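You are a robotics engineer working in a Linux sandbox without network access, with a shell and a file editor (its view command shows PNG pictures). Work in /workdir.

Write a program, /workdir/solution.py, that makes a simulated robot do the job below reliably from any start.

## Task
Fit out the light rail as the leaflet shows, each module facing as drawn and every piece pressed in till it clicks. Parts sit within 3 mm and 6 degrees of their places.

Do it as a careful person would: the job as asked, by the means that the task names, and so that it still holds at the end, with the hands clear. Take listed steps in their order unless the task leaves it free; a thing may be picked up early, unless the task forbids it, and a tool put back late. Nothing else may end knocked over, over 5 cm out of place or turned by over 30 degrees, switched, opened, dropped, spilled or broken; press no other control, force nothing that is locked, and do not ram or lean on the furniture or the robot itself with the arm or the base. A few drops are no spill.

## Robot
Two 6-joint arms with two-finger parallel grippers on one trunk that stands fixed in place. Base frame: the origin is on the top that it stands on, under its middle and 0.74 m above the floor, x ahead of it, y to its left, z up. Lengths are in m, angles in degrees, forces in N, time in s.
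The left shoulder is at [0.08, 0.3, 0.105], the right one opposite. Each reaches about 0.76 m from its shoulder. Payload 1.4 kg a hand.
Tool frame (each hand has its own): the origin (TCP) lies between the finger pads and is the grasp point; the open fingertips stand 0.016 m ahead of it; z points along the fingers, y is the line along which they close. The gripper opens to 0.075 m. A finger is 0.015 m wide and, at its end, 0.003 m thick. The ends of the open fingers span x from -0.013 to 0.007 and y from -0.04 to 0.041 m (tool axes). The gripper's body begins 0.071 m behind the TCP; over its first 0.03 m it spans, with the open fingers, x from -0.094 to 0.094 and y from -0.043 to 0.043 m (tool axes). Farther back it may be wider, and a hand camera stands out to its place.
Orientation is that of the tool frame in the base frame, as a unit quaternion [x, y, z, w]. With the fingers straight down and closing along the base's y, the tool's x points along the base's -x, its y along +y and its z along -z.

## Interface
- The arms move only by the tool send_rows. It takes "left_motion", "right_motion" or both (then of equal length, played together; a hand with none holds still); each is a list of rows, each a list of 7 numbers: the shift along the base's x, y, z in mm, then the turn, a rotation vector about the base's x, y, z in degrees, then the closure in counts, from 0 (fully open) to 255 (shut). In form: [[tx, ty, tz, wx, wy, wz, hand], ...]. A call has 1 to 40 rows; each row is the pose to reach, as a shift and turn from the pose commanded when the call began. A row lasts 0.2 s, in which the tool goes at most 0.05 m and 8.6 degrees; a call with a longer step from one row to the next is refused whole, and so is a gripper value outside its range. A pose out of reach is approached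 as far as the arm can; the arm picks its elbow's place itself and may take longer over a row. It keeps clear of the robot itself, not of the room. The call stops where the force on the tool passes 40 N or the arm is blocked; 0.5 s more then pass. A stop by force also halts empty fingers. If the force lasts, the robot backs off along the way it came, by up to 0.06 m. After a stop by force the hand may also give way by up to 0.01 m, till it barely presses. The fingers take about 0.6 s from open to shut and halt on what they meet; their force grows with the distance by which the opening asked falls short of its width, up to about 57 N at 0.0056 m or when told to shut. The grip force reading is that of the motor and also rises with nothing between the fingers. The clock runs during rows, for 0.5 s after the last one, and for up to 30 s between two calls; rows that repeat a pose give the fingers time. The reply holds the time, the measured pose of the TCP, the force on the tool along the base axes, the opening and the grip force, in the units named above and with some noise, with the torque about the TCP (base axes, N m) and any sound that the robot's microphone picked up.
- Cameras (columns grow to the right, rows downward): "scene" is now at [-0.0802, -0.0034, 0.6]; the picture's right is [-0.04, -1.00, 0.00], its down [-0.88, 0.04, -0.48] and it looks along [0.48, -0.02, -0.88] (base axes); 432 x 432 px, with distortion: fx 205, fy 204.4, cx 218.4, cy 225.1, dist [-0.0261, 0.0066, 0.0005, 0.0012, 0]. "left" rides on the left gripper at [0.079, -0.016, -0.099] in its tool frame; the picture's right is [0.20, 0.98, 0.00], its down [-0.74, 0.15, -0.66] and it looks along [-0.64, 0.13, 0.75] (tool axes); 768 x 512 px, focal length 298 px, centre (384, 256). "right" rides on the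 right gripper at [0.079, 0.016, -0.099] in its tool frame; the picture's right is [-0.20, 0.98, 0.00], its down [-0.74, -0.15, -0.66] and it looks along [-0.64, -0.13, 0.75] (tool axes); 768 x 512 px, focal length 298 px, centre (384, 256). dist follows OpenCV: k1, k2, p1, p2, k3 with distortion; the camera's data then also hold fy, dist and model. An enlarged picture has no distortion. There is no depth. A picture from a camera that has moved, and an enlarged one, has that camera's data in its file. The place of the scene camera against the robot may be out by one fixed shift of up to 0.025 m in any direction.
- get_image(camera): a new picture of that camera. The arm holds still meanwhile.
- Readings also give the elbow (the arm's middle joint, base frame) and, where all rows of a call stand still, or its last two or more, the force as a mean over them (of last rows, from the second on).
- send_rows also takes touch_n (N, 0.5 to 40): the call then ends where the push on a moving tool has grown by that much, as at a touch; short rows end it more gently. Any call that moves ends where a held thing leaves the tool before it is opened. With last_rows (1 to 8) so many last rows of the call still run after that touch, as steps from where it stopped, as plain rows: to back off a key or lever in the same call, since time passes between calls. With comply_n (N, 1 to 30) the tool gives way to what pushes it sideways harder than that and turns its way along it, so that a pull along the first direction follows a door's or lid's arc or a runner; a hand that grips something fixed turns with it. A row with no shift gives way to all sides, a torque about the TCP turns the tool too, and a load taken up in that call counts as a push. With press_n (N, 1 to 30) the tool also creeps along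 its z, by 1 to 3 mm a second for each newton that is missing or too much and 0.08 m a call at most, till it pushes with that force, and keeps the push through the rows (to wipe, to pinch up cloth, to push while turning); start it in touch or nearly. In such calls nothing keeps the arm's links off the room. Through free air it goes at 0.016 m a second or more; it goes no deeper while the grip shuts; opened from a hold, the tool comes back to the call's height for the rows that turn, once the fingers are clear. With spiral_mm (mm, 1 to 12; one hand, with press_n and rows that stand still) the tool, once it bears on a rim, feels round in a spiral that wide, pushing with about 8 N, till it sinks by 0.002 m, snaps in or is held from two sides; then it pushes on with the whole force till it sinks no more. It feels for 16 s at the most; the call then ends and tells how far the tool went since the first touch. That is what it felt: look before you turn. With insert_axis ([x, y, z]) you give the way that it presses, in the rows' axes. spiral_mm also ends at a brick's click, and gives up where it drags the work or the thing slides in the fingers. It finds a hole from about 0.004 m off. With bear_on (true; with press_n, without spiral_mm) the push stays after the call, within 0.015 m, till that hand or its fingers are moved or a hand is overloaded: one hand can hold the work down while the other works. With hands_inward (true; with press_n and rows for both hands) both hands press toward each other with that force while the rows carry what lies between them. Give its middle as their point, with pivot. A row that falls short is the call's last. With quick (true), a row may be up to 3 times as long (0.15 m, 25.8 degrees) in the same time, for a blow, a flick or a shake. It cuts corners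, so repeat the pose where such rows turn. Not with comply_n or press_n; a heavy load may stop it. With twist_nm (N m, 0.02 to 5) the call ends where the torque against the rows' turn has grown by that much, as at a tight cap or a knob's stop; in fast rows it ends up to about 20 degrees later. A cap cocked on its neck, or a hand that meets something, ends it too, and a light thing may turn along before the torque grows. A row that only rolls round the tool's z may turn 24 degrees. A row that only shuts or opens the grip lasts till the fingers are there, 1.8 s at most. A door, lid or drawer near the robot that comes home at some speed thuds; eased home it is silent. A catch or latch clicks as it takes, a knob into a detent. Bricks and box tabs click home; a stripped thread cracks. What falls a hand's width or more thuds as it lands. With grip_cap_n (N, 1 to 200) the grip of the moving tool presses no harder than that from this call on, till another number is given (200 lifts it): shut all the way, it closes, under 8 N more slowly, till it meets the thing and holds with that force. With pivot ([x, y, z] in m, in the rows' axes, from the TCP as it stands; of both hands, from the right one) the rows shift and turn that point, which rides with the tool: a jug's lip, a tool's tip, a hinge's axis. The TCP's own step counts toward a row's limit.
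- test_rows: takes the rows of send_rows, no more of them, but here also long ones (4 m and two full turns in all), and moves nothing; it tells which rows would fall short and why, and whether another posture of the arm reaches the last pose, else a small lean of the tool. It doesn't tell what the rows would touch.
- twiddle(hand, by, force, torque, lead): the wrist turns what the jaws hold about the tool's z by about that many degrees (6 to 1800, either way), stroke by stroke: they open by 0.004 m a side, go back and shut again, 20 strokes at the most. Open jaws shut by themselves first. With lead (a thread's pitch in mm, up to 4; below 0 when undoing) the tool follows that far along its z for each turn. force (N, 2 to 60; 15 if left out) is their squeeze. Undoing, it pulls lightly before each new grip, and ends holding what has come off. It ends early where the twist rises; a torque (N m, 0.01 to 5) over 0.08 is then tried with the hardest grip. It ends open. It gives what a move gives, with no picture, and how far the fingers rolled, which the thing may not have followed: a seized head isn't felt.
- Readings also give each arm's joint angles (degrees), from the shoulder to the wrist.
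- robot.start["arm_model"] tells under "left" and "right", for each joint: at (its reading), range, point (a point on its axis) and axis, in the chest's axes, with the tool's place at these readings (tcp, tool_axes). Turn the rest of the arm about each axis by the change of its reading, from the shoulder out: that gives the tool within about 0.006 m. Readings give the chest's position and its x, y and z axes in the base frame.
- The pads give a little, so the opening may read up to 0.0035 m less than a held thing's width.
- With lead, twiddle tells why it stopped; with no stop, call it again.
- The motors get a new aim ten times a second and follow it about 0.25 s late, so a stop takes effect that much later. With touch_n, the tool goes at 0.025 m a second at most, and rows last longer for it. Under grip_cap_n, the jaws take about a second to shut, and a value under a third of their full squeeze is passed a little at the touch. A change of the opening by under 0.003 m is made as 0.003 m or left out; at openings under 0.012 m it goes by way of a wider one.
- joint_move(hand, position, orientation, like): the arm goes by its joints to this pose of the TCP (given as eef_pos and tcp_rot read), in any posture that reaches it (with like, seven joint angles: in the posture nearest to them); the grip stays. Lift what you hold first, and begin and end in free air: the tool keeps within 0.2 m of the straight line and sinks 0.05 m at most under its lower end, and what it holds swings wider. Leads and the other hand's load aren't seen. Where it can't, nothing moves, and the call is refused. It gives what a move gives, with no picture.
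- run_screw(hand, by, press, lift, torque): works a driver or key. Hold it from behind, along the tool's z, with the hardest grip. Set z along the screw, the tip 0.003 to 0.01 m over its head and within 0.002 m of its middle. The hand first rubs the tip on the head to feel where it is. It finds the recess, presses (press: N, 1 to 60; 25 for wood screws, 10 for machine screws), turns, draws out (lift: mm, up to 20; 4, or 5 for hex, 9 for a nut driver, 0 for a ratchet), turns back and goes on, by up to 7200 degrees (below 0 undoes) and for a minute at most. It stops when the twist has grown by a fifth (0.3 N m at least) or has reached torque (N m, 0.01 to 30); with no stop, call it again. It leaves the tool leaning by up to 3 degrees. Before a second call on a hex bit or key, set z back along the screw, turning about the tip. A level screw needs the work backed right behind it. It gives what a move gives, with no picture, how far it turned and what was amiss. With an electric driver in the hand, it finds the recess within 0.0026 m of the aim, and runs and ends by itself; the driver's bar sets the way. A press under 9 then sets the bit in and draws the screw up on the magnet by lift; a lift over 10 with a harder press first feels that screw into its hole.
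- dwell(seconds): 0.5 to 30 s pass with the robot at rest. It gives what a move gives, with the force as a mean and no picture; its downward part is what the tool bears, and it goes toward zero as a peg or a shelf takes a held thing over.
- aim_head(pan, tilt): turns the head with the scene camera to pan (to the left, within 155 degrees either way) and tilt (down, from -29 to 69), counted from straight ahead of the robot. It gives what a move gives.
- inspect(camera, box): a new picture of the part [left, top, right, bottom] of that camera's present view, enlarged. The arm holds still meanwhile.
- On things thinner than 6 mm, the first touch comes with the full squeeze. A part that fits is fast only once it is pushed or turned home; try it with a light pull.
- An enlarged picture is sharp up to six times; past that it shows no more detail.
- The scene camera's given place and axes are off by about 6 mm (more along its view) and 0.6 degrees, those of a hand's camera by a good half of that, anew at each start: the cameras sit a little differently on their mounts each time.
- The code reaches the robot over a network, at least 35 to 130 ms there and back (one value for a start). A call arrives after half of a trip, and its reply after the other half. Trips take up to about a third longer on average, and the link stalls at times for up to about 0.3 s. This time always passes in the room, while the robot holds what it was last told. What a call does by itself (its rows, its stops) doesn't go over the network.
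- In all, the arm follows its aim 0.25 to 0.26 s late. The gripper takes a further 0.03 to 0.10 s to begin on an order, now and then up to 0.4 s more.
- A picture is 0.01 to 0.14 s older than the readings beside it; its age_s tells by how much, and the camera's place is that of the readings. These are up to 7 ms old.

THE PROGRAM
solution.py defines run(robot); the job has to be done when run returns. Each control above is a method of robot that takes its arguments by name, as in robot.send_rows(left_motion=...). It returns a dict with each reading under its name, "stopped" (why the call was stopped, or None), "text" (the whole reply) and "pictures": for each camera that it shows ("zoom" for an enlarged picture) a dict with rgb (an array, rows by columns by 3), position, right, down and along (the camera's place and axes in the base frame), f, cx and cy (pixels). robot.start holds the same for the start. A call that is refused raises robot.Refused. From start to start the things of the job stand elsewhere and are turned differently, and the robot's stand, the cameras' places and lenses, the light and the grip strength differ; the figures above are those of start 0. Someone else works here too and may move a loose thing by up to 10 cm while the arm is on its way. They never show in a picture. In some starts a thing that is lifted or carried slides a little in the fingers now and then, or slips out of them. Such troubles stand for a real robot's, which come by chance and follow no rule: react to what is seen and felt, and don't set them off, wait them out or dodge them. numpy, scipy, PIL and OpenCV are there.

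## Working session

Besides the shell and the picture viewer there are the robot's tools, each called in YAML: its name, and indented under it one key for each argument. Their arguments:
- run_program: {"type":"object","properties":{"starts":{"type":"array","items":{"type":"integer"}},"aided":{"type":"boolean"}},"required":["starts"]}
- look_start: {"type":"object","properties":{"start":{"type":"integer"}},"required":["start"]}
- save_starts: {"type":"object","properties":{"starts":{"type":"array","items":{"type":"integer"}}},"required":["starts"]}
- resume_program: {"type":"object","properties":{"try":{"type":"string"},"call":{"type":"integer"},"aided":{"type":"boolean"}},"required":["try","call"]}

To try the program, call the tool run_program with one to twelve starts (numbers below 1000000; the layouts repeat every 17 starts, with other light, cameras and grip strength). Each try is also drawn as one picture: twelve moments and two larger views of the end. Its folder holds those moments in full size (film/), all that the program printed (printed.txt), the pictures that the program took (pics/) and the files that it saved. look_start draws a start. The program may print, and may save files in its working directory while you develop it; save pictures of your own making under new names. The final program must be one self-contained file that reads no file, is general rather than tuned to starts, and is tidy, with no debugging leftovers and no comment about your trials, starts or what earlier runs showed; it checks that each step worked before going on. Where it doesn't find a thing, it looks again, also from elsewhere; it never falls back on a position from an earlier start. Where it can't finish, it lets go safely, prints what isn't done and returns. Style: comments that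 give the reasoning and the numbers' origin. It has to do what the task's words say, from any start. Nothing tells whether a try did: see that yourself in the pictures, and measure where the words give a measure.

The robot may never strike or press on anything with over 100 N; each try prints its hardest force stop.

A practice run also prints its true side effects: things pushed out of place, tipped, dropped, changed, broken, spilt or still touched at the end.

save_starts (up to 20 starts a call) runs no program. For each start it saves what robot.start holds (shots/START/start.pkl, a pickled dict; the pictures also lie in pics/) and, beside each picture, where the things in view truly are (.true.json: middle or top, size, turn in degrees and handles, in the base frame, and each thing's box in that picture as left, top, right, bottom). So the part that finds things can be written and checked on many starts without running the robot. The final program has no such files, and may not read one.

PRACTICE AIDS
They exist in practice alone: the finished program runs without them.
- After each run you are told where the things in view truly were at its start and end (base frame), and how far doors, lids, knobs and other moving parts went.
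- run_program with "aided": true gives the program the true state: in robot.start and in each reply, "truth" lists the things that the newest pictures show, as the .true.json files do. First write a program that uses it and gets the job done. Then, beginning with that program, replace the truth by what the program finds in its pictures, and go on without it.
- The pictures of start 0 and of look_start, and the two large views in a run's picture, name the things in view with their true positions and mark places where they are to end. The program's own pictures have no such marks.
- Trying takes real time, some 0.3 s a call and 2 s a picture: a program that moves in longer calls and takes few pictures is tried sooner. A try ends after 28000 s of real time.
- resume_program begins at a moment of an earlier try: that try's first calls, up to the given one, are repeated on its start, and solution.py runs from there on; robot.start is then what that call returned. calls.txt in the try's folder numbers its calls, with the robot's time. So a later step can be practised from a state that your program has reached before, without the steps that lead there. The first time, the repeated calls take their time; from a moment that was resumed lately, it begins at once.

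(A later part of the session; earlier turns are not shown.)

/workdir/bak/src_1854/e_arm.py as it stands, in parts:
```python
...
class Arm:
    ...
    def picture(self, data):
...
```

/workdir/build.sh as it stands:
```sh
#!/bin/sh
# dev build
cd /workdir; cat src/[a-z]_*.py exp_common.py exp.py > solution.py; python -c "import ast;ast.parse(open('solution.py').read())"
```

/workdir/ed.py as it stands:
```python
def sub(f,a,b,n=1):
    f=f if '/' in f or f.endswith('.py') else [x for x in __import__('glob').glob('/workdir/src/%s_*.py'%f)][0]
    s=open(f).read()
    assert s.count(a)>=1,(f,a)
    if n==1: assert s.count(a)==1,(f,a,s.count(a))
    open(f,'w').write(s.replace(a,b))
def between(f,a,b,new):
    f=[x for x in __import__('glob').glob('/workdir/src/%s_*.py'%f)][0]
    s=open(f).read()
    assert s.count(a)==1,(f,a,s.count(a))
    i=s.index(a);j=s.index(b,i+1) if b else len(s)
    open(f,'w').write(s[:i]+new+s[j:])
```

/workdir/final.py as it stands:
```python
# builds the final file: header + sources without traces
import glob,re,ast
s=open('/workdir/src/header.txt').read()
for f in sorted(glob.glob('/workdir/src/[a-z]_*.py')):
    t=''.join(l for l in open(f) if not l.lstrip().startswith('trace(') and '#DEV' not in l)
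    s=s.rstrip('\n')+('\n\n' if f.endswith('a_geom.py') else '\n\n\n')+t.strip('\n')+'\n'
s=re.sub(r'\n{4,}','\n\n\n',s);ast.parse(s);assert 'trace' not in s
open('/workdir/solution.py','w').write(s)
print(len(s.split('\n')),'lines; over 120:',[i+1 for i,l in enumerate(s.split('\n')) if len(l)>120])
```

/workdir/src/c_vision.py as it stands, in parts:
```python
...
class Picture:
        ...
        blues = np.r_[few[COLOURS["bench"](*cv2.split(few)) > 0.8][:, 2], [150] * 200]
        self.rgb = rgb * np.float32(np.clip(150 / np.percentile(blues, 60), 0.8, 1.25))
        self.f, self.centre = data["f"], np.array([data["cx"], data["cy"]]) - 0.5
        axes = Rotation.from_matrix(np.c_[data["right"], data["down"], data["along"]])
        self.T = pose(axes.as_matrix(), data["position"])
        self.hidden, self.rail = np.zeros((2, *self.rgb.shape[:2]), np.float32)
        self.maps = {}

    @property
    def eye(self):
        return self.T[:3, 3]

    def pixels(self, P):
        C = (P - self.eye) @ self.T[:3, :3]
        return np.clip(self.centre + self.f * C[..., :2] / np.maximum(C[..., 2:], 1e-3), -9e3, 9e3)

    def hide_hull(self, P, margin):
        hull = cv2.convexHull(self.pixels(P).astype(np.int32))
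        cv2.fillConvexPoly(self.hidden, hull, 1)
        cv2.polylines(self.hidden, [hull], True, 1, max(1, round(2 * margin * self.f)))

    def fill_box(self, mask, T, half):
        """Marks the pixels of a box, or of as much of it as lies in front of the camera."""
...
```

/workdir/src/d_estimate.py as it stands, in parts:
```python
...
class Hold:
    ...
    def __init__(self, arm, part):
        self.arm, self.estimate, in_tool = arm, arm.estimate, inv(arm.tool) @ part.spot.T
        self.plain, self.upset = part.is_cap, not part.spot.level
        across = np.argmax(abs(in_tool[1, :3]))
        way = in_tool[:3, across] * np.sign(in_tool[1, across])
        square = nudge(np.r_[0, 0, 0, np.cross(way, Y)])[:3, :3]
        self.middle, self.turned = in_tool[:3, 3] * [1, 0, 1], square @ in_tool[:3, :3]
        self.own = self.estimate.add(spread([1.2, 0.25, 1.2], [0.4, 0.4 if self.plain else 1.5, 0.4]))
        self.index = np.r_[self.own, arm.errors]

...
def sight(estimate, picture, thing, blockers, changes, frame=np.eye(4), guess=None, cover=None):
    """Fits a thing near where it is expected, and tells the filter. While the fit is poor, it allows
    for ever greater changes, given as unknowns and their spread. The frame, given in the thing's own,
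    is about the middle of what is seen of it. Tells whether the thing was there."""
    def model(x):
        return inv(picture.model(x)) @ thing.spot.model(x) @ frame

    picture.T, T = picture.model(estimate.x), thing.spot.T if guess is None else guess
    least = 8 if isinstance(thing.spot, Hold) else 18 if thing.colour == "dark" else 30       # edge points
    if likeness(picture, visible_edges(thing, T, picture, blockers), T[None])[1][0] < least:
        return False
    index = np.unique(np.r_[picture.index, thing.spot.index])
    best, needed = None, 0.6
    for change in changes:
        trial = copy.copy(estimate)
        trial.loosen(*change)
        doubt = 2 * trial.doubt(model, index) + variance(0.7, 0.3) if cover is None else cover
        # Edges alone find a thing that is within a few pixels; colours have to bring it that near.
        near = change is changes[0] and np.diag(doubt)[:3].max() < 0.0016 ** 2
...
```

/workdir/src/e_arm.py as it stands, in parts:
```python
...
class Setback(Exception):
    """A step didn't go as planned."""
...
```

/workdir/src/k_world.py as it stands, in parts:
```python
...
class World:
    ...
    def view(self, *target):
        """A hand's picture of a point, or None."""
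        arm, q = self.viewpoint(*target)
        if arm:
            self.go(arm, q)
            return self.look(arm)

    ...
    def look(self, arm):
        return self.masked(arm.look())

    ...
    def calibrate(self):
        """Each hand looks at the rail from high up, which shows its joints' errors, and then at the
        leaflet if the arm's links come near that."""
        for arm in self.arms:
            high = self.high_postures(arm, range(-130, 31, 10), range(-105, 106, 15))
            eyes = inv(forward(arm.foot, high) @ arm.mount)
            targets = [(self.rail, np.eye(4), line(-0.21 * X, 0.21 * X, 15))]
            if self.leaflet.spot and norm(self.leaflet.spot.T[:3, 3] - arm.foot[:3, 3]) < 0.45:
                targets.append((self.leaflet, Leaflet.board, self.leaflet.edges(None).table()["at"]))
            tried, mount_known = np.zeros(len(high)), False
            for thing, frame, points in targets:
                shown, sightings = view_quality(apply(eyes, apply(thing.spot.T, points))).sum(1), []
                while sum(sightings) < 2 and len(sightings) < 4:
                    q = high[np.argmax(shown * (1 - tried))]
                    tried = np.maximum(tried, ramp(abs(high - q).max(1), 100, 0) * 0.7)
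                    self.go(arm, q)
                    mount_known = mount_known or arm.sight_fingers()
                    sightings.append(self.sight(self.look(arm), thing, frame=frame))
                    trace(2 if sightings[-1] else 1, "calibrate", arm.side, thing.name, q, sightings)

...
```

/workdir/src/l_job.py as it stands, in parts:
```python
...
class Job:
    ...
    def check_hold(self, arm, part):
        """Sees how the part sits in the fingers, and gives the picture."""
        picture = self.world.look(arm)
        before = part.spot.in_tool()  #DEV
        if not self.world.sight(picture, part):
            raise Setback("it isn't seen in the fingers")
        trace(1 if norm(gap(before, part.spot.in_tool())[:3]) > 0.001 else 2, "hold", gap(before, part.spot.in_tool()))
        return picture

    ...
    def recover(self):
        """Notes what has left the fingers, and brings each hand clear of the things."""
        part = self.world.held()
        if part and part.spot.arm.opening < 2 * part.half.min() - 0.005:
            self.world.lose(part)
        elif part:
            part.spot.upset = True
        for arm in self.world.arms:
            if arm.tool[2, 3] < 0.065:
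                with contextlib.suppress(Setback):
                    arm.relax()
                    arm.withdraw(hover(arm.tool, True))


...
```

View /workdir/v/uns_a.png

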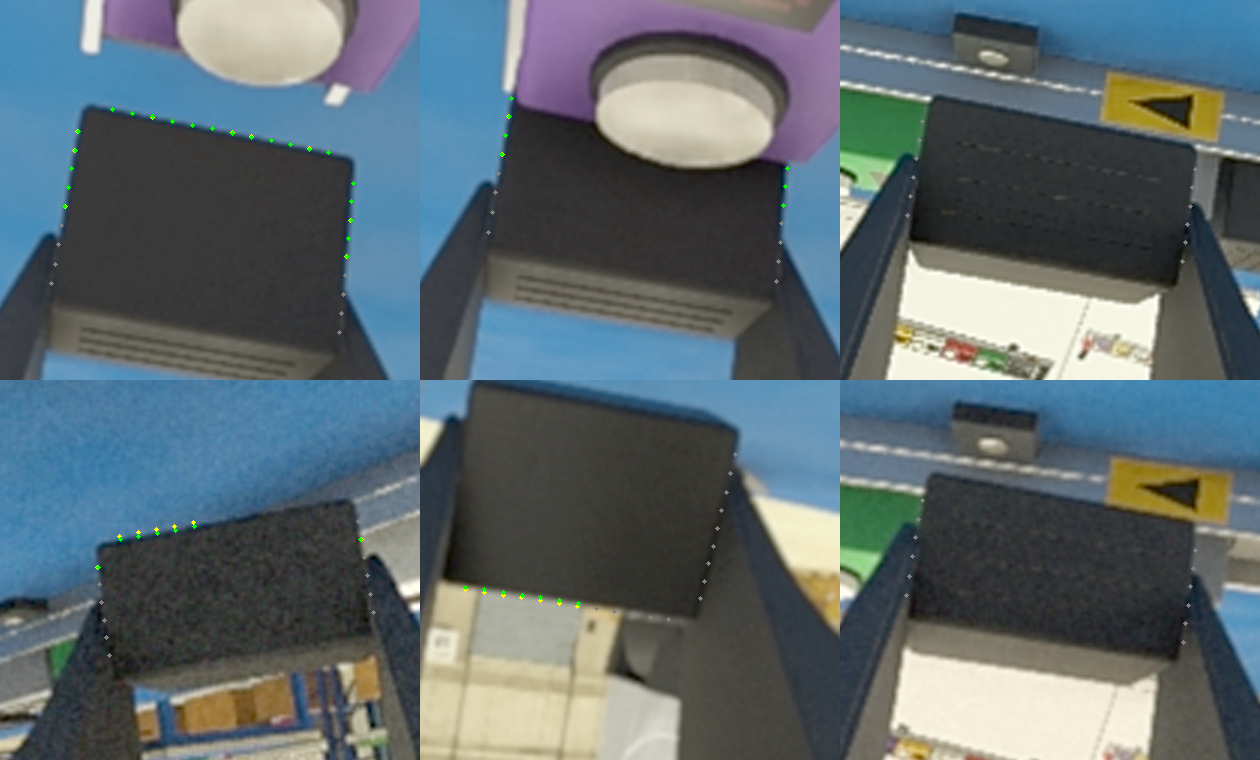

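```bash
cd /workdir && grep -n "sight(" src/*.py && python - <<'E'
from ed import *
sub('d','''is about the middle of what is seen of it. Tells whether the thing was there."""''','''is about the middle of what is seen of it. Tells whether the thing was there; None if too little of
    it would be in view."""''')
sub('d','''T[None])[1][0] < least:
        return False''','''T[None])[1][0] < least:
        return None''')
sub('d','''    @property
    def doubtful(self):''','''    @property
    def empty(self):
        """Whether the fingers are too near each other to have the part between them."""
        return self.arm.opening < self.least_width - 0.005

    @property
    def doubtful(self):''')
sub('d','''        self.plain, self.upset = part.is_cap, not part.spot.level
''','''        self.plain, self.upset, self.least_width = part.is_cap, not part.spot.level, 2 * part.half.min()
''')
sub('k','''sightings.append(self.sight(self.look(arm), thing, frame=frame))''','''sightings.append(bool(self.sight(self.look(arm), thing, frame=frame)))''')
sub('l','''        """Sees how the part sits in the fingers, and gives the picture."""''','''        """Sees how the part sits in the fingers, and gives the picture. Where its edges are hidden, the
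        fingers' opening still tells that it is there."""''')
sub('l','''        if not self.world.sight(picture, part):
            raise Setback("it isn't seen in the fingers")''','''        if part.spot.empty or self.world.sight(picture, part) is False:
            raise Setback("it isn't seen in the fingers")''')
sub('l','''        if part and part.spot.arm.opening < 2 * part.half.min() - 0.005:''','''        if part and part.spot.empty:''')
E
sed -i 's/seq.append((r\[.call.\],ok,/seq.append((r["call"],ok is not False,/' evholds.py
export OMP_NUM_THREADS=1; python evholds.py; for s in 1 2 3; do echo SLIDE $s; SLIDE=$s MM=6 python evholds.py | awk '{print $1,$2,$3,$(NF-3),$(NF-2),$(NF-1),$NF}' | grep seat | awk '{gsub(/[(NO]/,"",$4); d=sqrt($4*$4+$5*$5); if (d<4.5) print; else n++} END {print n, "recovered"}'; done
```

```text
src/d_estimate.py:110:def sight(estimate, picture, thing, blockers, changes, frame=np.eye(4), guess=None, cover=None):
src/k_world.py:121:    def sight(self, picture, thing, **options):
src/k_world.py:130:        return sight(self.estimate, picture, thing, hiding, changes, **options)
src/k_world.py:141:            if self.sight(picture, part):
src/k_world.py:230:                self.sight(picture, self.rail)
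src/k_world.py:243:        if room < -0.002 or not any([self.sight(picture, part, guess=fit.T, cover=variance(1.5, 2))
src/k_world.py:298:            self.sight(picture, self.leaflet, frame=Leaflet.board)
src/k_world.py:321:        if not self.sight(best, self.rail, guess=T, cover=variance([4, 3, 4], [1, 0.7, 0.7])):
src/k_world.py:341:                    sightings.append(self.sight(self.look(arm), thing, frame=frame))
src/k_world.py:368:        if not picture or not self.sight(picture, self.rail, frame=pose(t=middle[:3, 3])):
src/k_world.py:395:                    if not self.sight(close, part, cover=variance(3, 3)):
src/l_job.py:110:        world.sight(world.look(arm), leaflet, frame=Leaflet.board)
src/l_job.py:112:        world.sight(world.masked(world.head.look_at(after[:3, 3], 0.25)), leaflet, frame=Leaflet.board)
src/l_job.py:137:            world.sight(world.look(arm), part)
src/l_job.py:160:        if not self.world.sight(picture, part):
src/l_job.py:170:        world.sight(picture, part)
src/l_job.py:193:        if not world.sight(picture, world.rail, frame=part.seat()):
src/l_job.py:244:        self.world.sight(self.check_hold(part.spot.arm, part), self.world.rail, frame=part.seat())
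043_start122 381 bench NO(0.0 0.0 0.0|0) (0.3 -0.1 0.0|1)
044_start127 390 seat (0.1 0.0 0.0|1) (0.1 -0.1 0.0|-1) (0.1 -0.1 0.0|1) (0.1 -0.1 0.0|1) (0.1 -0.1 0.1|-1) (0.1 -0.1 0.1|-1) (0.1 -0.1 0.1|-1) (0.1 -0.1 0.1|0) (0.2 0.3 0.1|-11)
138 holds 59 long; tilt error at the end pct [ 0.6  0.9 11.3] turn [0.  0.1 0.2] shift x [0.2 0.4 0.6] unseen 1
SLIDE 1
042_start106 460 seat -0.0|0) (-0.7 0.7 -0.0|1)
043_start123 425 seat -0.1|0) (-0.3 4.6 -0.1|0)
044_start127 390 seat 0.1|0) (0.2 0.4 0.1|-11)
 recovered
SLIDE 2
042_start106 460 seat 0.0|0) (-0.7 0.7 0.0|1)
043_start123 425 seat -0.0|0) (-0.3 5.7 -0.0|0)
044_start127 390 seat 0.1|0) (0.4 0.4 0.1|-11)
 recovered
SLIDE 3
042_start106 460 seat 0.0|0) (-0.7 0.7 0.0|1)
043_start120 473 seat 0.0|-0) (0.6 6.3 0.0|-0)
043_start123 425 seat -0.0|0) (-0.3 5.8 -0.0|0)
044_start127 390 seat 0.1|0) (0.4 0.4 0.1|-11)
 recovered
```

```bash
cd /workdir && export OMP_NUM_THREADS=1; for s in 0 1; do for mm in 6 -6; do echo SLIDE $s $mm; SLIDE=$s MM=$mm python evholds.py | cut -c1-260; done; done
```

```text
SLIDE 0 6
/041_start94 470 seat (-1.1 2.3 0.1|-1) (-0.6 0.8 -0.1|1) (-0.5 0.5 -0.1|0) (-0.6 0.6 -0.1|0) (-0.5 0.5 -0.1|0) (-0.4 0.4 -0.1|0)
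043_start122 381 bench NO(0.0 0.0 0.0|0) (0.3 -0.1 0.0|1)
044_start127 390 seat (0.7 0.6 0.1|1) (0.5 0.3 0.1|-1) (0.5 0.2 0.1|1) (0.5 0.2 0.1|1) (0.5 0.2 0.1|-1) (0.5 0.2 0.1|-1) (0.5 0.2 0.1|-1) (0.5 0.2 0.1|0) (0.6 0.5 0.1|-11)
138 holds 59 long; tilt error at the end pct [ 0.6  0.9 11.2] turn [0.1 0.2 0.3] shift x [0.2 0.6 0.8] unseen 1
SLIDE 0 -6
043_start122 381 bench NO(0.0 0.0 0.0|0) (0.3 -0.1 0.0|1)
044_start127 390 seat (-0.4 -0.5 -0.0|0) (-0.2 -0.4 -0.0|-1) (-0.2 -0.3 -0.0|1) (-0.2 -0.3 -0.0|1) (-0.2 -0.3 -0.0|-1) (-0.2 -0.3 -0.0|-1) (-0.2 -0.3 -0.0|-1) (-0.2 -0.3 -0.0|0) (-0.5 -0.1 -0.0|-11)
138 holds 59 long; tilt error at the end pct [ 0.6  0.9 11.4] turn [0.1 0.1 0.2] shift x [0.3 0.6 0.8] unseen 1
SLIDE 1 6
042_start106 460 seat (-0.3 -0.2 0.0|0) (-0.3 5.8 0.0|0) (-0.6 5.0 -0.0|0) (-0.4 4.8 -0.0|0) (-0.5 4.7 -0.0|0) (-0.6 0.6 -0.0|0) (-0.7 0.7 -0.0|1)
043_start122 381 bench NO(0.0 0.0 0.0|0) (0.3 -0.1 0.0|1)
043_start123 425 seat (-0.3 -0.3 -0.0|0) (-0.2 5.6 -0.0|-1) (-0.6 4.8 -0.1|-1) (-0.5 4.7 -0.1|-1) (-0.4 4.7 -0.1|0) (-0.3 4.6 -0.1|0) (-0.3 4.6 -0.1|0)
044_start127 390 seat (0.1 0.0 0.0|1) (0.1 -0.0 0.0|-1) (0.2 -0.0 0.0|1) (0.2 -0.0 0.1|1) (0.2 -0.0 0.1|-1) (0.2 -0.1 0.1|-1) (0.2 -0.1 0.1|-1) (0.2 -0.1 0.1|0) (0.2 0.4 0.1|-11)
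138 holds 59 long; tilt error at the end pct [ 0.6  0.9 11.3] turn [0.  0.1 0.1] shift x [0.2 0.4 0.8] unseen 1
SLIDE 1 -6
042_start106 460 seat (-0.3 -0.2 0.0|0) (-0.3 -6.2 0.0|0) (-0.5 -6.0 -0.0|0) (-0.4 -6.1 0.0|0) (-0.5 -6.0 0.0|0) (-0.5 -6.0 0.0|0) (-0.7 -6.0 -0.0|1)
043_start122 381 bench NO(0.0 0.0 0.0|0) (0.3 -0.1 0.0|1)
043_start123 425 seat (-0.3 -0.3 -0.0|0) (-0.2 -6.4 0.0|-1) (-0.5 -6.2 -0.1|-1) (-0.4 -6.2 -0.1|-1) (-0.4 -6.3 -0.0|0) (-0.3 -6.3 -0.0|0) (-0.4 -6.3 -0.0|0)
044_start127 390 seat (0.1 0.0 0.0|1) (-0.0 -0.2 0.0|-1) (0.0 -0.1 0.0|1) (0.1 -0.1 0.0|1) (0.1 -0.1 0.0|-1) (0.1 -0.1 0.1|-1) (0.1 -0.1 0.1|-1) (0.1 -0.1 0.1|0) (0.1 0.3 0.1|-11)
138 holds 59 long; tilt error at the end pct [ 0.6  0.9 11.3] turn [0.  0.1 0.1] shift x [0.2 0.4 0.7] unseen 1
```

```bash
cd /workdir && python final.py && python -m pyflakes solution.py 2>&1 | head; ./build.sh && cp -r src bak/src_r047 && ls resume.txt
```

```text
2359 lines; over 120: []
python3.13: No module named pyflakes
ls: cannot access 'resume.txt': No such file or directory
```

run_program:
  starts: [139,140,141,142,143,144,145,146,147,148,149,154]
  aided: true

```text
start 139: the simulator could not run this start; take another

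start 140: the program ran to its end; ended at 806 s after 457 calls; force stops 0; side effects: none; picture: runs/047_start140/film.png
truly, at the start (base frame, m): feed module middle [0.084, 0.081, 0.013], turned -5.0 degrees; green light module middle [0.115, -0.139, 0.016], turned 0.0 degrees; red light module middle [0.415, 0.193, 0.016], turned -24.0 degrees; white light module middle [0.177, -0.237, 0.016], turned -155.0 degrees; yellow light module middle [0.207, 0.16, 0.016], turned -145.0 degrees; purple light module middle [0.278, 0.08, 0.016], turned -144.0 degrees; end cap middle [0.211, -0.013, 0.011], turned -108.0 degrees; end cap middle [0.034, -0.087, 0.011], turned -97.0 degrees; light rail leaflet middle [0.538, -0.045, 0.133], turned -117.0 degrees
truly, at the end (base frame, m): feed module middle [0.346, 0.226, 0.021], turned -135.0 degrees; green light module middle [0.303, 0.183, 0.024], turned -135.0 degrees; red light module middle [0.259, 0.139, 0.024], turned -135.0 degrees; white light module middle [0.215, 0.095, 0.024], turned -135.0 degrees; yellow light module middle [0.171, 0.051, 0.024], turned -135.0 degrees; purple light module middle [0.127, 0.007, 0.024], turned -135.0 degrees; end cap middle [0.378, 0.258, 0.023], turned -135.0 degrees; end cap middle [0.096, -0.024, 0.023], turned 45.0 degrees
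DONE {} real 2055

start 141: the program ran to its end; ended at 727 s after 416 calls; force stops 0; side effects: none; picture: runs/047_start141/film.png
truly, at the start (base frame, m): feed module middle [0.247, -0.16, 0.013], turned -131.0 degrees; green light module middle [-0.044, 0.149, 0.016], turned 101.0 degrees; red light module middle [0.245, 0.269, 0.016], turned -80.0 degrees; white light module middle [0.331, 0.13, 0.016], turned 131.0 degrees; yellow light module middle [0.625, 0.195, 0.016], turned 10.0 degrees; purple light module middle [0.453, 0.044, 0.016], turned 79.0 degrees; end cap middle [0.494, 0.481, 0.011], turned 106.0 degrees; end cap middle [0.307, 0.024, 0.011], turned 138.0 degrees; light rail leaflet middle [0.536, -0.091, 0.133], turned -135.0 degrees
truly, at the end (base frame, m): feed module middle [0.417, 0.297, 0.021], turned -135.0 degrees; green light module middle [0.373, 0.253, 0.024], turned -135.0 degrees; red light module middle [0.329, 0.209, 0.024], turned -135.0 degrees; white light module middle [0.286, 0.166, 0.024], turned -135.0 degrees; yellow light module middle [0.242, 0.122, 0.024], turned -135.0 degrees; purple light module middle [0.198, 0.078, 0.024], turned -135.0 degrees; end cap middle [0.448, 0.328, 0.023], turned -135.0 degrees; end cap middle [0.167, 0.047, 0.023], turned -135.0 degrees
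DONE {} real 2007

start 142: the program ran to its end; ended at 759 s after 408 calls; force stops 0; side effects: none; picture: runs/047_start142/film.png
truly, at the start (base frame, m): feed module middle [0.38, -0.286, 0.013], turned 92.0 degrees; green light module middle [0.166, -0.496, 0.016], turned -6.0 degrees; red light module middle [0.297, -0.072, 0.016], turned -149.0 degrees; white light module middle [0.327, -0.496, 0.016], turned -45.0 degrees; yellow light module middle [0.21, 0.16, 0.016], turned -138.0 degrees; purple light module middle [0.166, -0.016, 0.016], turned -125.0 degrees; end cap middle [0.294, -0.22, 0.011], turned -12.0 degrees; end cap middle [0.339, 0.043, 0.011], turned 103.0 degrees; light rail leaflet middle [0.572, -0.056, 0.133], turned -97.0 degrees
truly, at the end (base frame, m): feed module middle [0.235, 0.055, 0.021], turned -90.0 degrees; green light module middle [0.235, -0.007, 0.024], turned -90.0 degrees; red light module middle [0.235, -0.069, 0.024], turned -90.0 degrees; white light module middle [0.235, -0.131, 0.024], turned -90.0 degrees; yellow light module middle [0.235, -0.193, 0.024], turned -90.0 degrees; purple light module middle [0.235, -0.255, 0.024], turned -90.0 degrees; end cap middle [0.235, -0.299, 0.023], turned -90.0 degrees; end cap middle [0.235, 0.099, 0.023], turned -90.0 degrees
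DONE {} real 2031

start 143: the program ran to its end; ended at 814 s after 420 calls; force stops 0; side effects: none; picture: runs/047_start143/film.png
truly, at the start (base frame, m): feed module middle [0.377, 0.07, 0.013], turned -37.0 degrees; green light module middle [0.119, -0.053, 0.016], turned 170.0 degrees; red light module middle [0.082, -0.456, 0.016], turned -164.0 degrees; white light module middle [0.162, 0.126, 0.016], turned 167.0 degrees; yellow light module middle [0.233, -0.612, 0.016], turned 68.0 degrees; purple light module middle [0.002, -0.596, 0.016], turned 141.0 degrees; end cap middle [0.306, -0.291, 0.011], turned 109.0 degrees; end cap middle [0.402, -0.116, 0.011], turned 115.0 degrees
truly, at the end (base frame, m): feed module middle [0.215, -0.405, 0.021], turned 90.0 degrees; green light module middle [0.215, -0.343, 0.025], turned 90.0 degrees; red light module middle [0.215, -0.281, 0.024], turned 90.0 degrees; white light module middle [0.215, -0.219, 0.024], turned 89.0 degrees; yellow light module middle [0.215, -0.157, 0.024], turned 90.0 degrees; purple light module middle [0.215, -0.095, 0.024], turned 90.0 degrees; end cap middle [0.215, -0.449, 0.024], turned 90.0 degrees; end cap middle [0.215, -0.051, 0.023], turned -90.0 degrees
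DONE {} real 2038

start 144: the program ran to its end; ended at 878 s after 511 calls; force stops 0; side effects: none; picture: runs/047_start144/film.png
truly, at the start (base frame, m): feed module middle [0.175, 0.062, 0.013], turned -19.0 degrees; green light module middle [0.382, 0.015, 0.016], turned -122.0 degrees; red light module middle [0.46, 0.418, 0.016], turned -138.0 degrees; white light module middle [0.438, 0.225, 0.016], turned 101.0 degrees; yellow light module middle [0.675, 0.348, 0.016], turned 93.0 degrees; purple light module middle [0.284, 0.317, 0.016], turned -77.0 degrees; end cap middle [0.544, 0.288, 0.011], turned 117.0 degrees; end cap middle [0.565, 0.2, 0.011], turned 90.0 degrees; light rail leaflet middle [0.634, -0.018, 0.133], turned -138.0 degrees
truly, at the end (base frame, m): feed module middle [0.488, 0.368, 0.021], turned -135.0 degrees; green light module middle [0.444, 0.324, 0.024], turned -135.0 degrees; red light module middle [0.4, 0.28, 0.024], turned -135.0 degrees; white light module middle [0.356, 0.236, 0.024], turned -135.0 degrees; yellow light module middle [0.312, 0.192, 0.024], turned -135.0 degrees; purple light module middle [0.269, 0.149, 0.024], turned -135.0 degrees; end cap middle [0.238, 0.117, 0.024], turned -135.0 degrees; end cap middle [0.519, 0.399, 0.023], turned -135.0 degrees
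DONE {} real 2126

start 145: the simulator could not run this start; take another

start 146: the program ran to its end; ended at 938 s after 523 calls; force stops 0; side effects: none; picture: runs/047_start146/film.png
truly, at the start (base frame, m): feed module middle [0.188, -0.633, 0.013], turned -72.0 degrees; green light module middle [0.346, -0.623, 0.016], turned -26.0 degrees; red light module middle [0.376, -0.205, 0.016], turned -92.0 degrees; white light module middle [0.184, -0.366, 0.016], turned 92.0 degrees; yellow light module middle [0.312, 0.091, 0.016], turned 138.0 degrees; purple light module middle [0.223, 0.154, 0.016], turned -103.0 degrees; end cap middle [0.409, -0.063, 0.011], turned -121.0 degrees; end cap middle [0.372, -0.324, 0.011], turned -158.0 degrees; light rail leaflet middle [0.592, -0.27, 0.133], turned -86.0 degrees
truly, at the end (base frame, m): feed module middle [0.235, -0.045, 0.021], turned -90.0 degrees; green light module middle [0.235, -0.107, 0.024], turned -90.0 degrees; red light module middle [0.235, -0.169, 0.024], turned -90.0 degrees; white light module middle [0.235, -0.231, 0.024], turned -89.0 degrees; yellow light module middle [0.235, -0.293, 0.024], turned -90.0 degrees; purple light module middle [0.235, -0.355, 0.024], turned -90.0 degrees; end cap middle [0.235, -0.001, 0.023], turned 90.0 degrees; end cap middle [0.235, -0.399, 0.023], turned 90.0 degrees
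DONE {"the green module isn't where it was": 1} real 2141

start 147: the program ran to its end; ended at 778 s after 419 calls; force stops 1, the hardest at 40 N; side effects: none; picture: runs/047_start147/film.png
truly, at the start (base frame, m): feed module middle [0.321, -0.093, 0.013], turned -8.0 degrees; red light module middle [0.296, -0.003, 0.016], turned 62.0 degrees; white light module middle [0.384, -0.011, 0.016], turned 9.0 degrees; yellow light module middle [0.168, 0.037, 0.016], turned -88.0 degrees; purple light module middle [0.325, 0.092, 0.016], turned 89.0 degrees; end cap middle [0.413, 0.145, 0.011], turned -29.0 degrees; end cap middle [0.355, -0.468, 0.011], turned 124.0 degrees; light rail leaflet middle [0.581, -0.015, 0.133], turned -85.0 degrees
truly, at the end (base frame, m): feed module middle [0.235, 0.055, 0.021], turned -90.0 degrees; green light module middle [0.235, -0.007, 0.024], turned -90.0 degrees; red light module middle [0.235, -0.069, 0.024], turned -90.0 degrees; white light module middle [0.235, -0.131, 0.025], turned -90.0 degrees; yellow light module middle [0.235, -0.193, 0.024], turned -90.0 degrees; purple light module middle [0.235, -0.255, 0.025], turned -90.0 degrees; end cap middle [0.235, 0.099, 0.023], turned 90.0 degrees; end cap middle [0.235, -0.299, 0.023], turned 90.0 degrees
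DONE {'the left arm stopped: stopped in row 4 (left ': 1} real 2039

start 148: the program ran to its end; ended at 797 s after 447 calls; force stops 0; side effects: none; picture: runs/047_start148/film.png
truly, at the start (base frame, m): feed module middle [0.221, -0.057, 0.013], turned -138.0 degrees; green light module middle [0.17, -0.197, 0.016], turned -19.0 degrees; red light module middle [0.264, 0.224, 0.016], turned -38.0 degrees; white light module middle [-0.059, 0.134, 0.016], turned 137.0 degrees; yellow light module middle [0.681, 0.337, 0.016], turned -141.0 degrees; purple light module middle [0.51, 0.389, 0.016], turned -35.0 degrees; end cap middle [0.471, 0.166, 0.011], turned 56.0 degrees; end cap middle [0.358, 0.04, 0.011], turned 105.0 degrees; light rail leaflet middle [0.557, -0.009, 0.133], turned -138.0 degrees
truly, at the end (base frame, m): feed module middle [0.417, 0.297, 0.021], turned -135.0 degrees; green light module middle [0.373, 0.253, 0.024], turned -135.0 degrees; red light module middle [0.329, 0.209, 0.024], turned -135.0 degrees; white light module middle [0.285, 0.165, 0.024], turned -135.0 degrees; yellow light module middle [0.242, 0.122, 0.024], turned -135.0 degrees; purple light module middle [0.198, 0.078, 0.025], turned -135.0 degrees; end cap middle [0.448, 0.328, 0.024], turned 45.0 degrees; end cap middle [0.167, 0.047, 0.023], turned 45.0 degrees
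DONE {} real 2045

start 149: the program ran to its end; ended at 909 s after 493 calls; force stops 1, the hardest at 40 N; side effects: none; picture: runs/047_start149/film.png
truly, at the start (base frame, m): feed module middle [0.106, 0.027, 0.013], turned 47.0 degrees; green light module middle [0.199, 0.0, 0.016], turned -119.0 degrees; red light module middle [0.548, 0.502, 0.016], turned 82.0 degrees; white light module middle [0.486, 0.209, 0.016], turned 97.0 degrees; yellow light module middle [0.327, 0.283, 0.016], turned -141.0 degrees; purple light module middle [0.636, 0.391, 0.016], turned -35.0 degrees; end cap middle [0.724, 0.439, 0.011], turned 176.0 degrees; end cap middle [0.39, 0.106, 0.011], turned 166.0 degrees; light rail leaflet middle [0.568, 0.011, 0.133], turned -128.0 degrees
truly, at the end (base frame, m): feed module middle [0.488, 0.368, 0.021], turned -135.0 degrees; green light module middle [0.444, 0.324, 0.024], turned -135.0 degrees; red light module middle [0.4, 0.28, 0.024], turned -135.0 degrees; white light module middle [0.357, 0.236, 0.024], turned -135.0 degrees; yellow light module middle [0.312, 0.192, 0.024], turned -135.0 degrees; purple light module middle [0.269, 0.148, 0.024], turned -135.0 degrees; end cap middle [0.238, 0.117, 0.024], turned 44.0 degrees; end cap middle [0.519, 0.398, 0.024], turned 45.0 degrees
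DONE {"the feed module isn't where it was": 1, 'the left arm stopped: stopped in row 4 (left ': 1, 'the left arm stopped: stopped in row 30 (left': 1} real 2108

start 154: the program ran to its end; ended at 938 s after 508 calls; force stops 0; side effects: none; picture: runs/047_start154/film.png
truly, at the start (base frame, m): feed module middle [0.698, 0.454, 0.013], turned 132.0 degrees; green light module middle [0.65, 0.261, 0.016], turned 127.0 degrees; red light module middle [0.123, -0.017, 0.016], turned 100.0 degrees; white light module middle [0.35, 0.262, 0.016], turned 165.0 degrees; yellow light module middle [0.367, -0.14, 0.016], turned 67.0 degrees; purple light module middle [0.251, -0.243, 0.016], turned 64.0 degrees; end cap middle [0.155, 0.079, 0.011], turned 67.0 degrees; end cap middle [0.325, 0.157, 0.011], turned 96.0 degrees; light rail leaflet middle [0.301, 0.507, 0.133], turned 52.0 degrees
truly, at the end (base frame, m): feed module middle [0.361, 0.057, 0.021], turned 45.0 degrees; green light module middle [0.404, 0.1, 0.024], turned 45.0 degrees; red light module middle [0.448, 0.145, 0.024], turned 45.0 degrees; white light module middle [0.492, 0.188, 0.024], turned 45.0 degrees; yellow light module middle [0.536, 0.232, 0.024], turned 45.0 degrees; purple light module middle [0.58, 0.276, 0.024], turned 45.0 degrees; end cap middle [0.611, 0.307, 0.024], turned 45.0 degrees; end cap middle [0.33, 0.025, 0.023], turned -135.0 degrees; light rail leaflet middle [0.284, 0.526, 0.133], turned 45.0 degrees
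DONE {} real 2118
```

```bash
cd /workdir && export OMP_NUM_THREADS=1 && python chk.py 047; for s in 147 149 146; do echo == $s; cat runs/047_start$s/printed.txt | head -20; grep -n -i -B4 -A4 "stopped in" runs/047_start$s/log.txt | cut -c1-220 | head -50; done
```

```text
047_start139 BAD mm 99.0 deg 166 snaps 0 
047_start140 ok  mm 0.8 deg 1 snaps 8 
047_start141 ok  mm 0.6 deg 1 snaps 8 
047_start142 ok  mm 0.5 deg 1 snaps 8 
047_start143 ok  mm 1.0 deg 1 snaps 8 
047_start144 ok  mm 1.2 deg 0 snaps 8 
047_start145 BAD mm 99.0 deg 127 snaps 0 
047_start146 ok  mm 0.5 deg 1 snaps 8 
047_start147 ok  mm 1.0 deg 1 snaps 8 
047_start148 ok  mm 1.1 deg 2 snaps 8 
047_start149 ok  mm 1.5 deg 1 snaps 8 
047_start154 ok  mm 1.0 deg 1 snaps 8 
== 147
DONE {'the left arm stopped: stopped in row 4 (left ': 1} real 2039
== 149
DONE {"the feed module isn't where it was": 1, 'the left arm stopped: stopped in row 4 (left ': 1, 'the left arm stopped: stopped in row 30 (left': 1} real 2108
185-take [-0.43  1.02  0.19]
186-grip 0.0387 54.8
187-HELD False 7.5 [130.    70.    12.82] 42
188-  @call 449
189:Setback: the left arm stopped: stopped in row 30 (left hand): the held thing left the tool; the commanded pose is now the measured one
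190-  unseen rail 457
191-examine second end cap [0.08 0.1  0.01] [(np.float64(0.96), 52, array([76.96, 92.79, 15.07]), 0), (np.float64(0.96), 52, array([78.92, 90.26, 14.82]), 0)]
192-fallen True [0.00 0.00 -0.43 | 0.13 -0.07 -0.00]
193-ribs 21.05 1.82 -0.5 0.8 0.18
== 146
DONE {"the green module isn't where it was": 1} real 2141
```

```bash
cd /workdir && for s in 139 145; do echo == $s; ls runs/047_start$s | head -30; ls runs/047_start$s/pics 2>/dev/null | wc -l; tail -5 runs/047_start$s/log.txt | cut -c1-200; tail -3 runs/047_start$s/calls.txt | cut -c1-200; cat runs/047_start$s/printed.txt; done; df -h /workdir | tail -1; du -sh runs; free -g; grep -n -B6 -A3 "press" runs/047_start147/log.txt | grep -i -B3 -A3 "heard" | head -5; grep -n "stopped" runs/047_start147/calls.txt runs/047_start149/calls.txt | cut -c1-250
```

```text
== 139
log.txt
pics
printed.txt
replay.pkl
solution.py
50
fingers 0.95 [0.32 -4.65 -3.57 | -0.16 0.13 0.26]
== 145
log.txt
pics
printed.txt
replay.pkl
solution.py
54
sight leaflet False 0.3 19 moved [5.79 0.61 2.79 | -0.67 0.53 -0.52] sig [4.59 4.36 3.37 | 0.38 0.43 0.50]
sight leaflet False 0.32 20 moved [1.03 0.85 4.89 | -0.47 0.61 -0.38] sig [4.31 4.27 2.97 | 0.35 0.38 0.42]
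fingers 0.96 [2.46 -1.21 -1.60 | -0.16 0.04 -0.00]
/dev/vda        252G   21G   61G  26% /
19G	runs
               total        used        free      shared  buff/cache   available
Mem:               3           0           2           0           1           3
Swap:              0           0           0
14-entry [-0.33 -0.03 6.46 | 0.09 -0.06 0.10] [0.00 0.00 0.00 | 0.00 0.00 0.00]
15:press False [0.6, -0.4, 10.1] [-0.57 0.07 4.67 | 0.00 0.02 0.09]
16:press False [0.6, -0.6, 13.2] [-0.52 -0.62 3.46 | -0.06 0.11 -0.01]
17-['heard: snap']
18:press True [-0.3, -0.3, 14.1] [-1.44 0.00 -0.59 | -0.16 0.36 0.06]tail: cannot open 'runs/047_start139/calls.txt' for reading: No such file or directory
tail: cannot open 'runs/047_start145/calls.txt' for reading: No such file or directory
```

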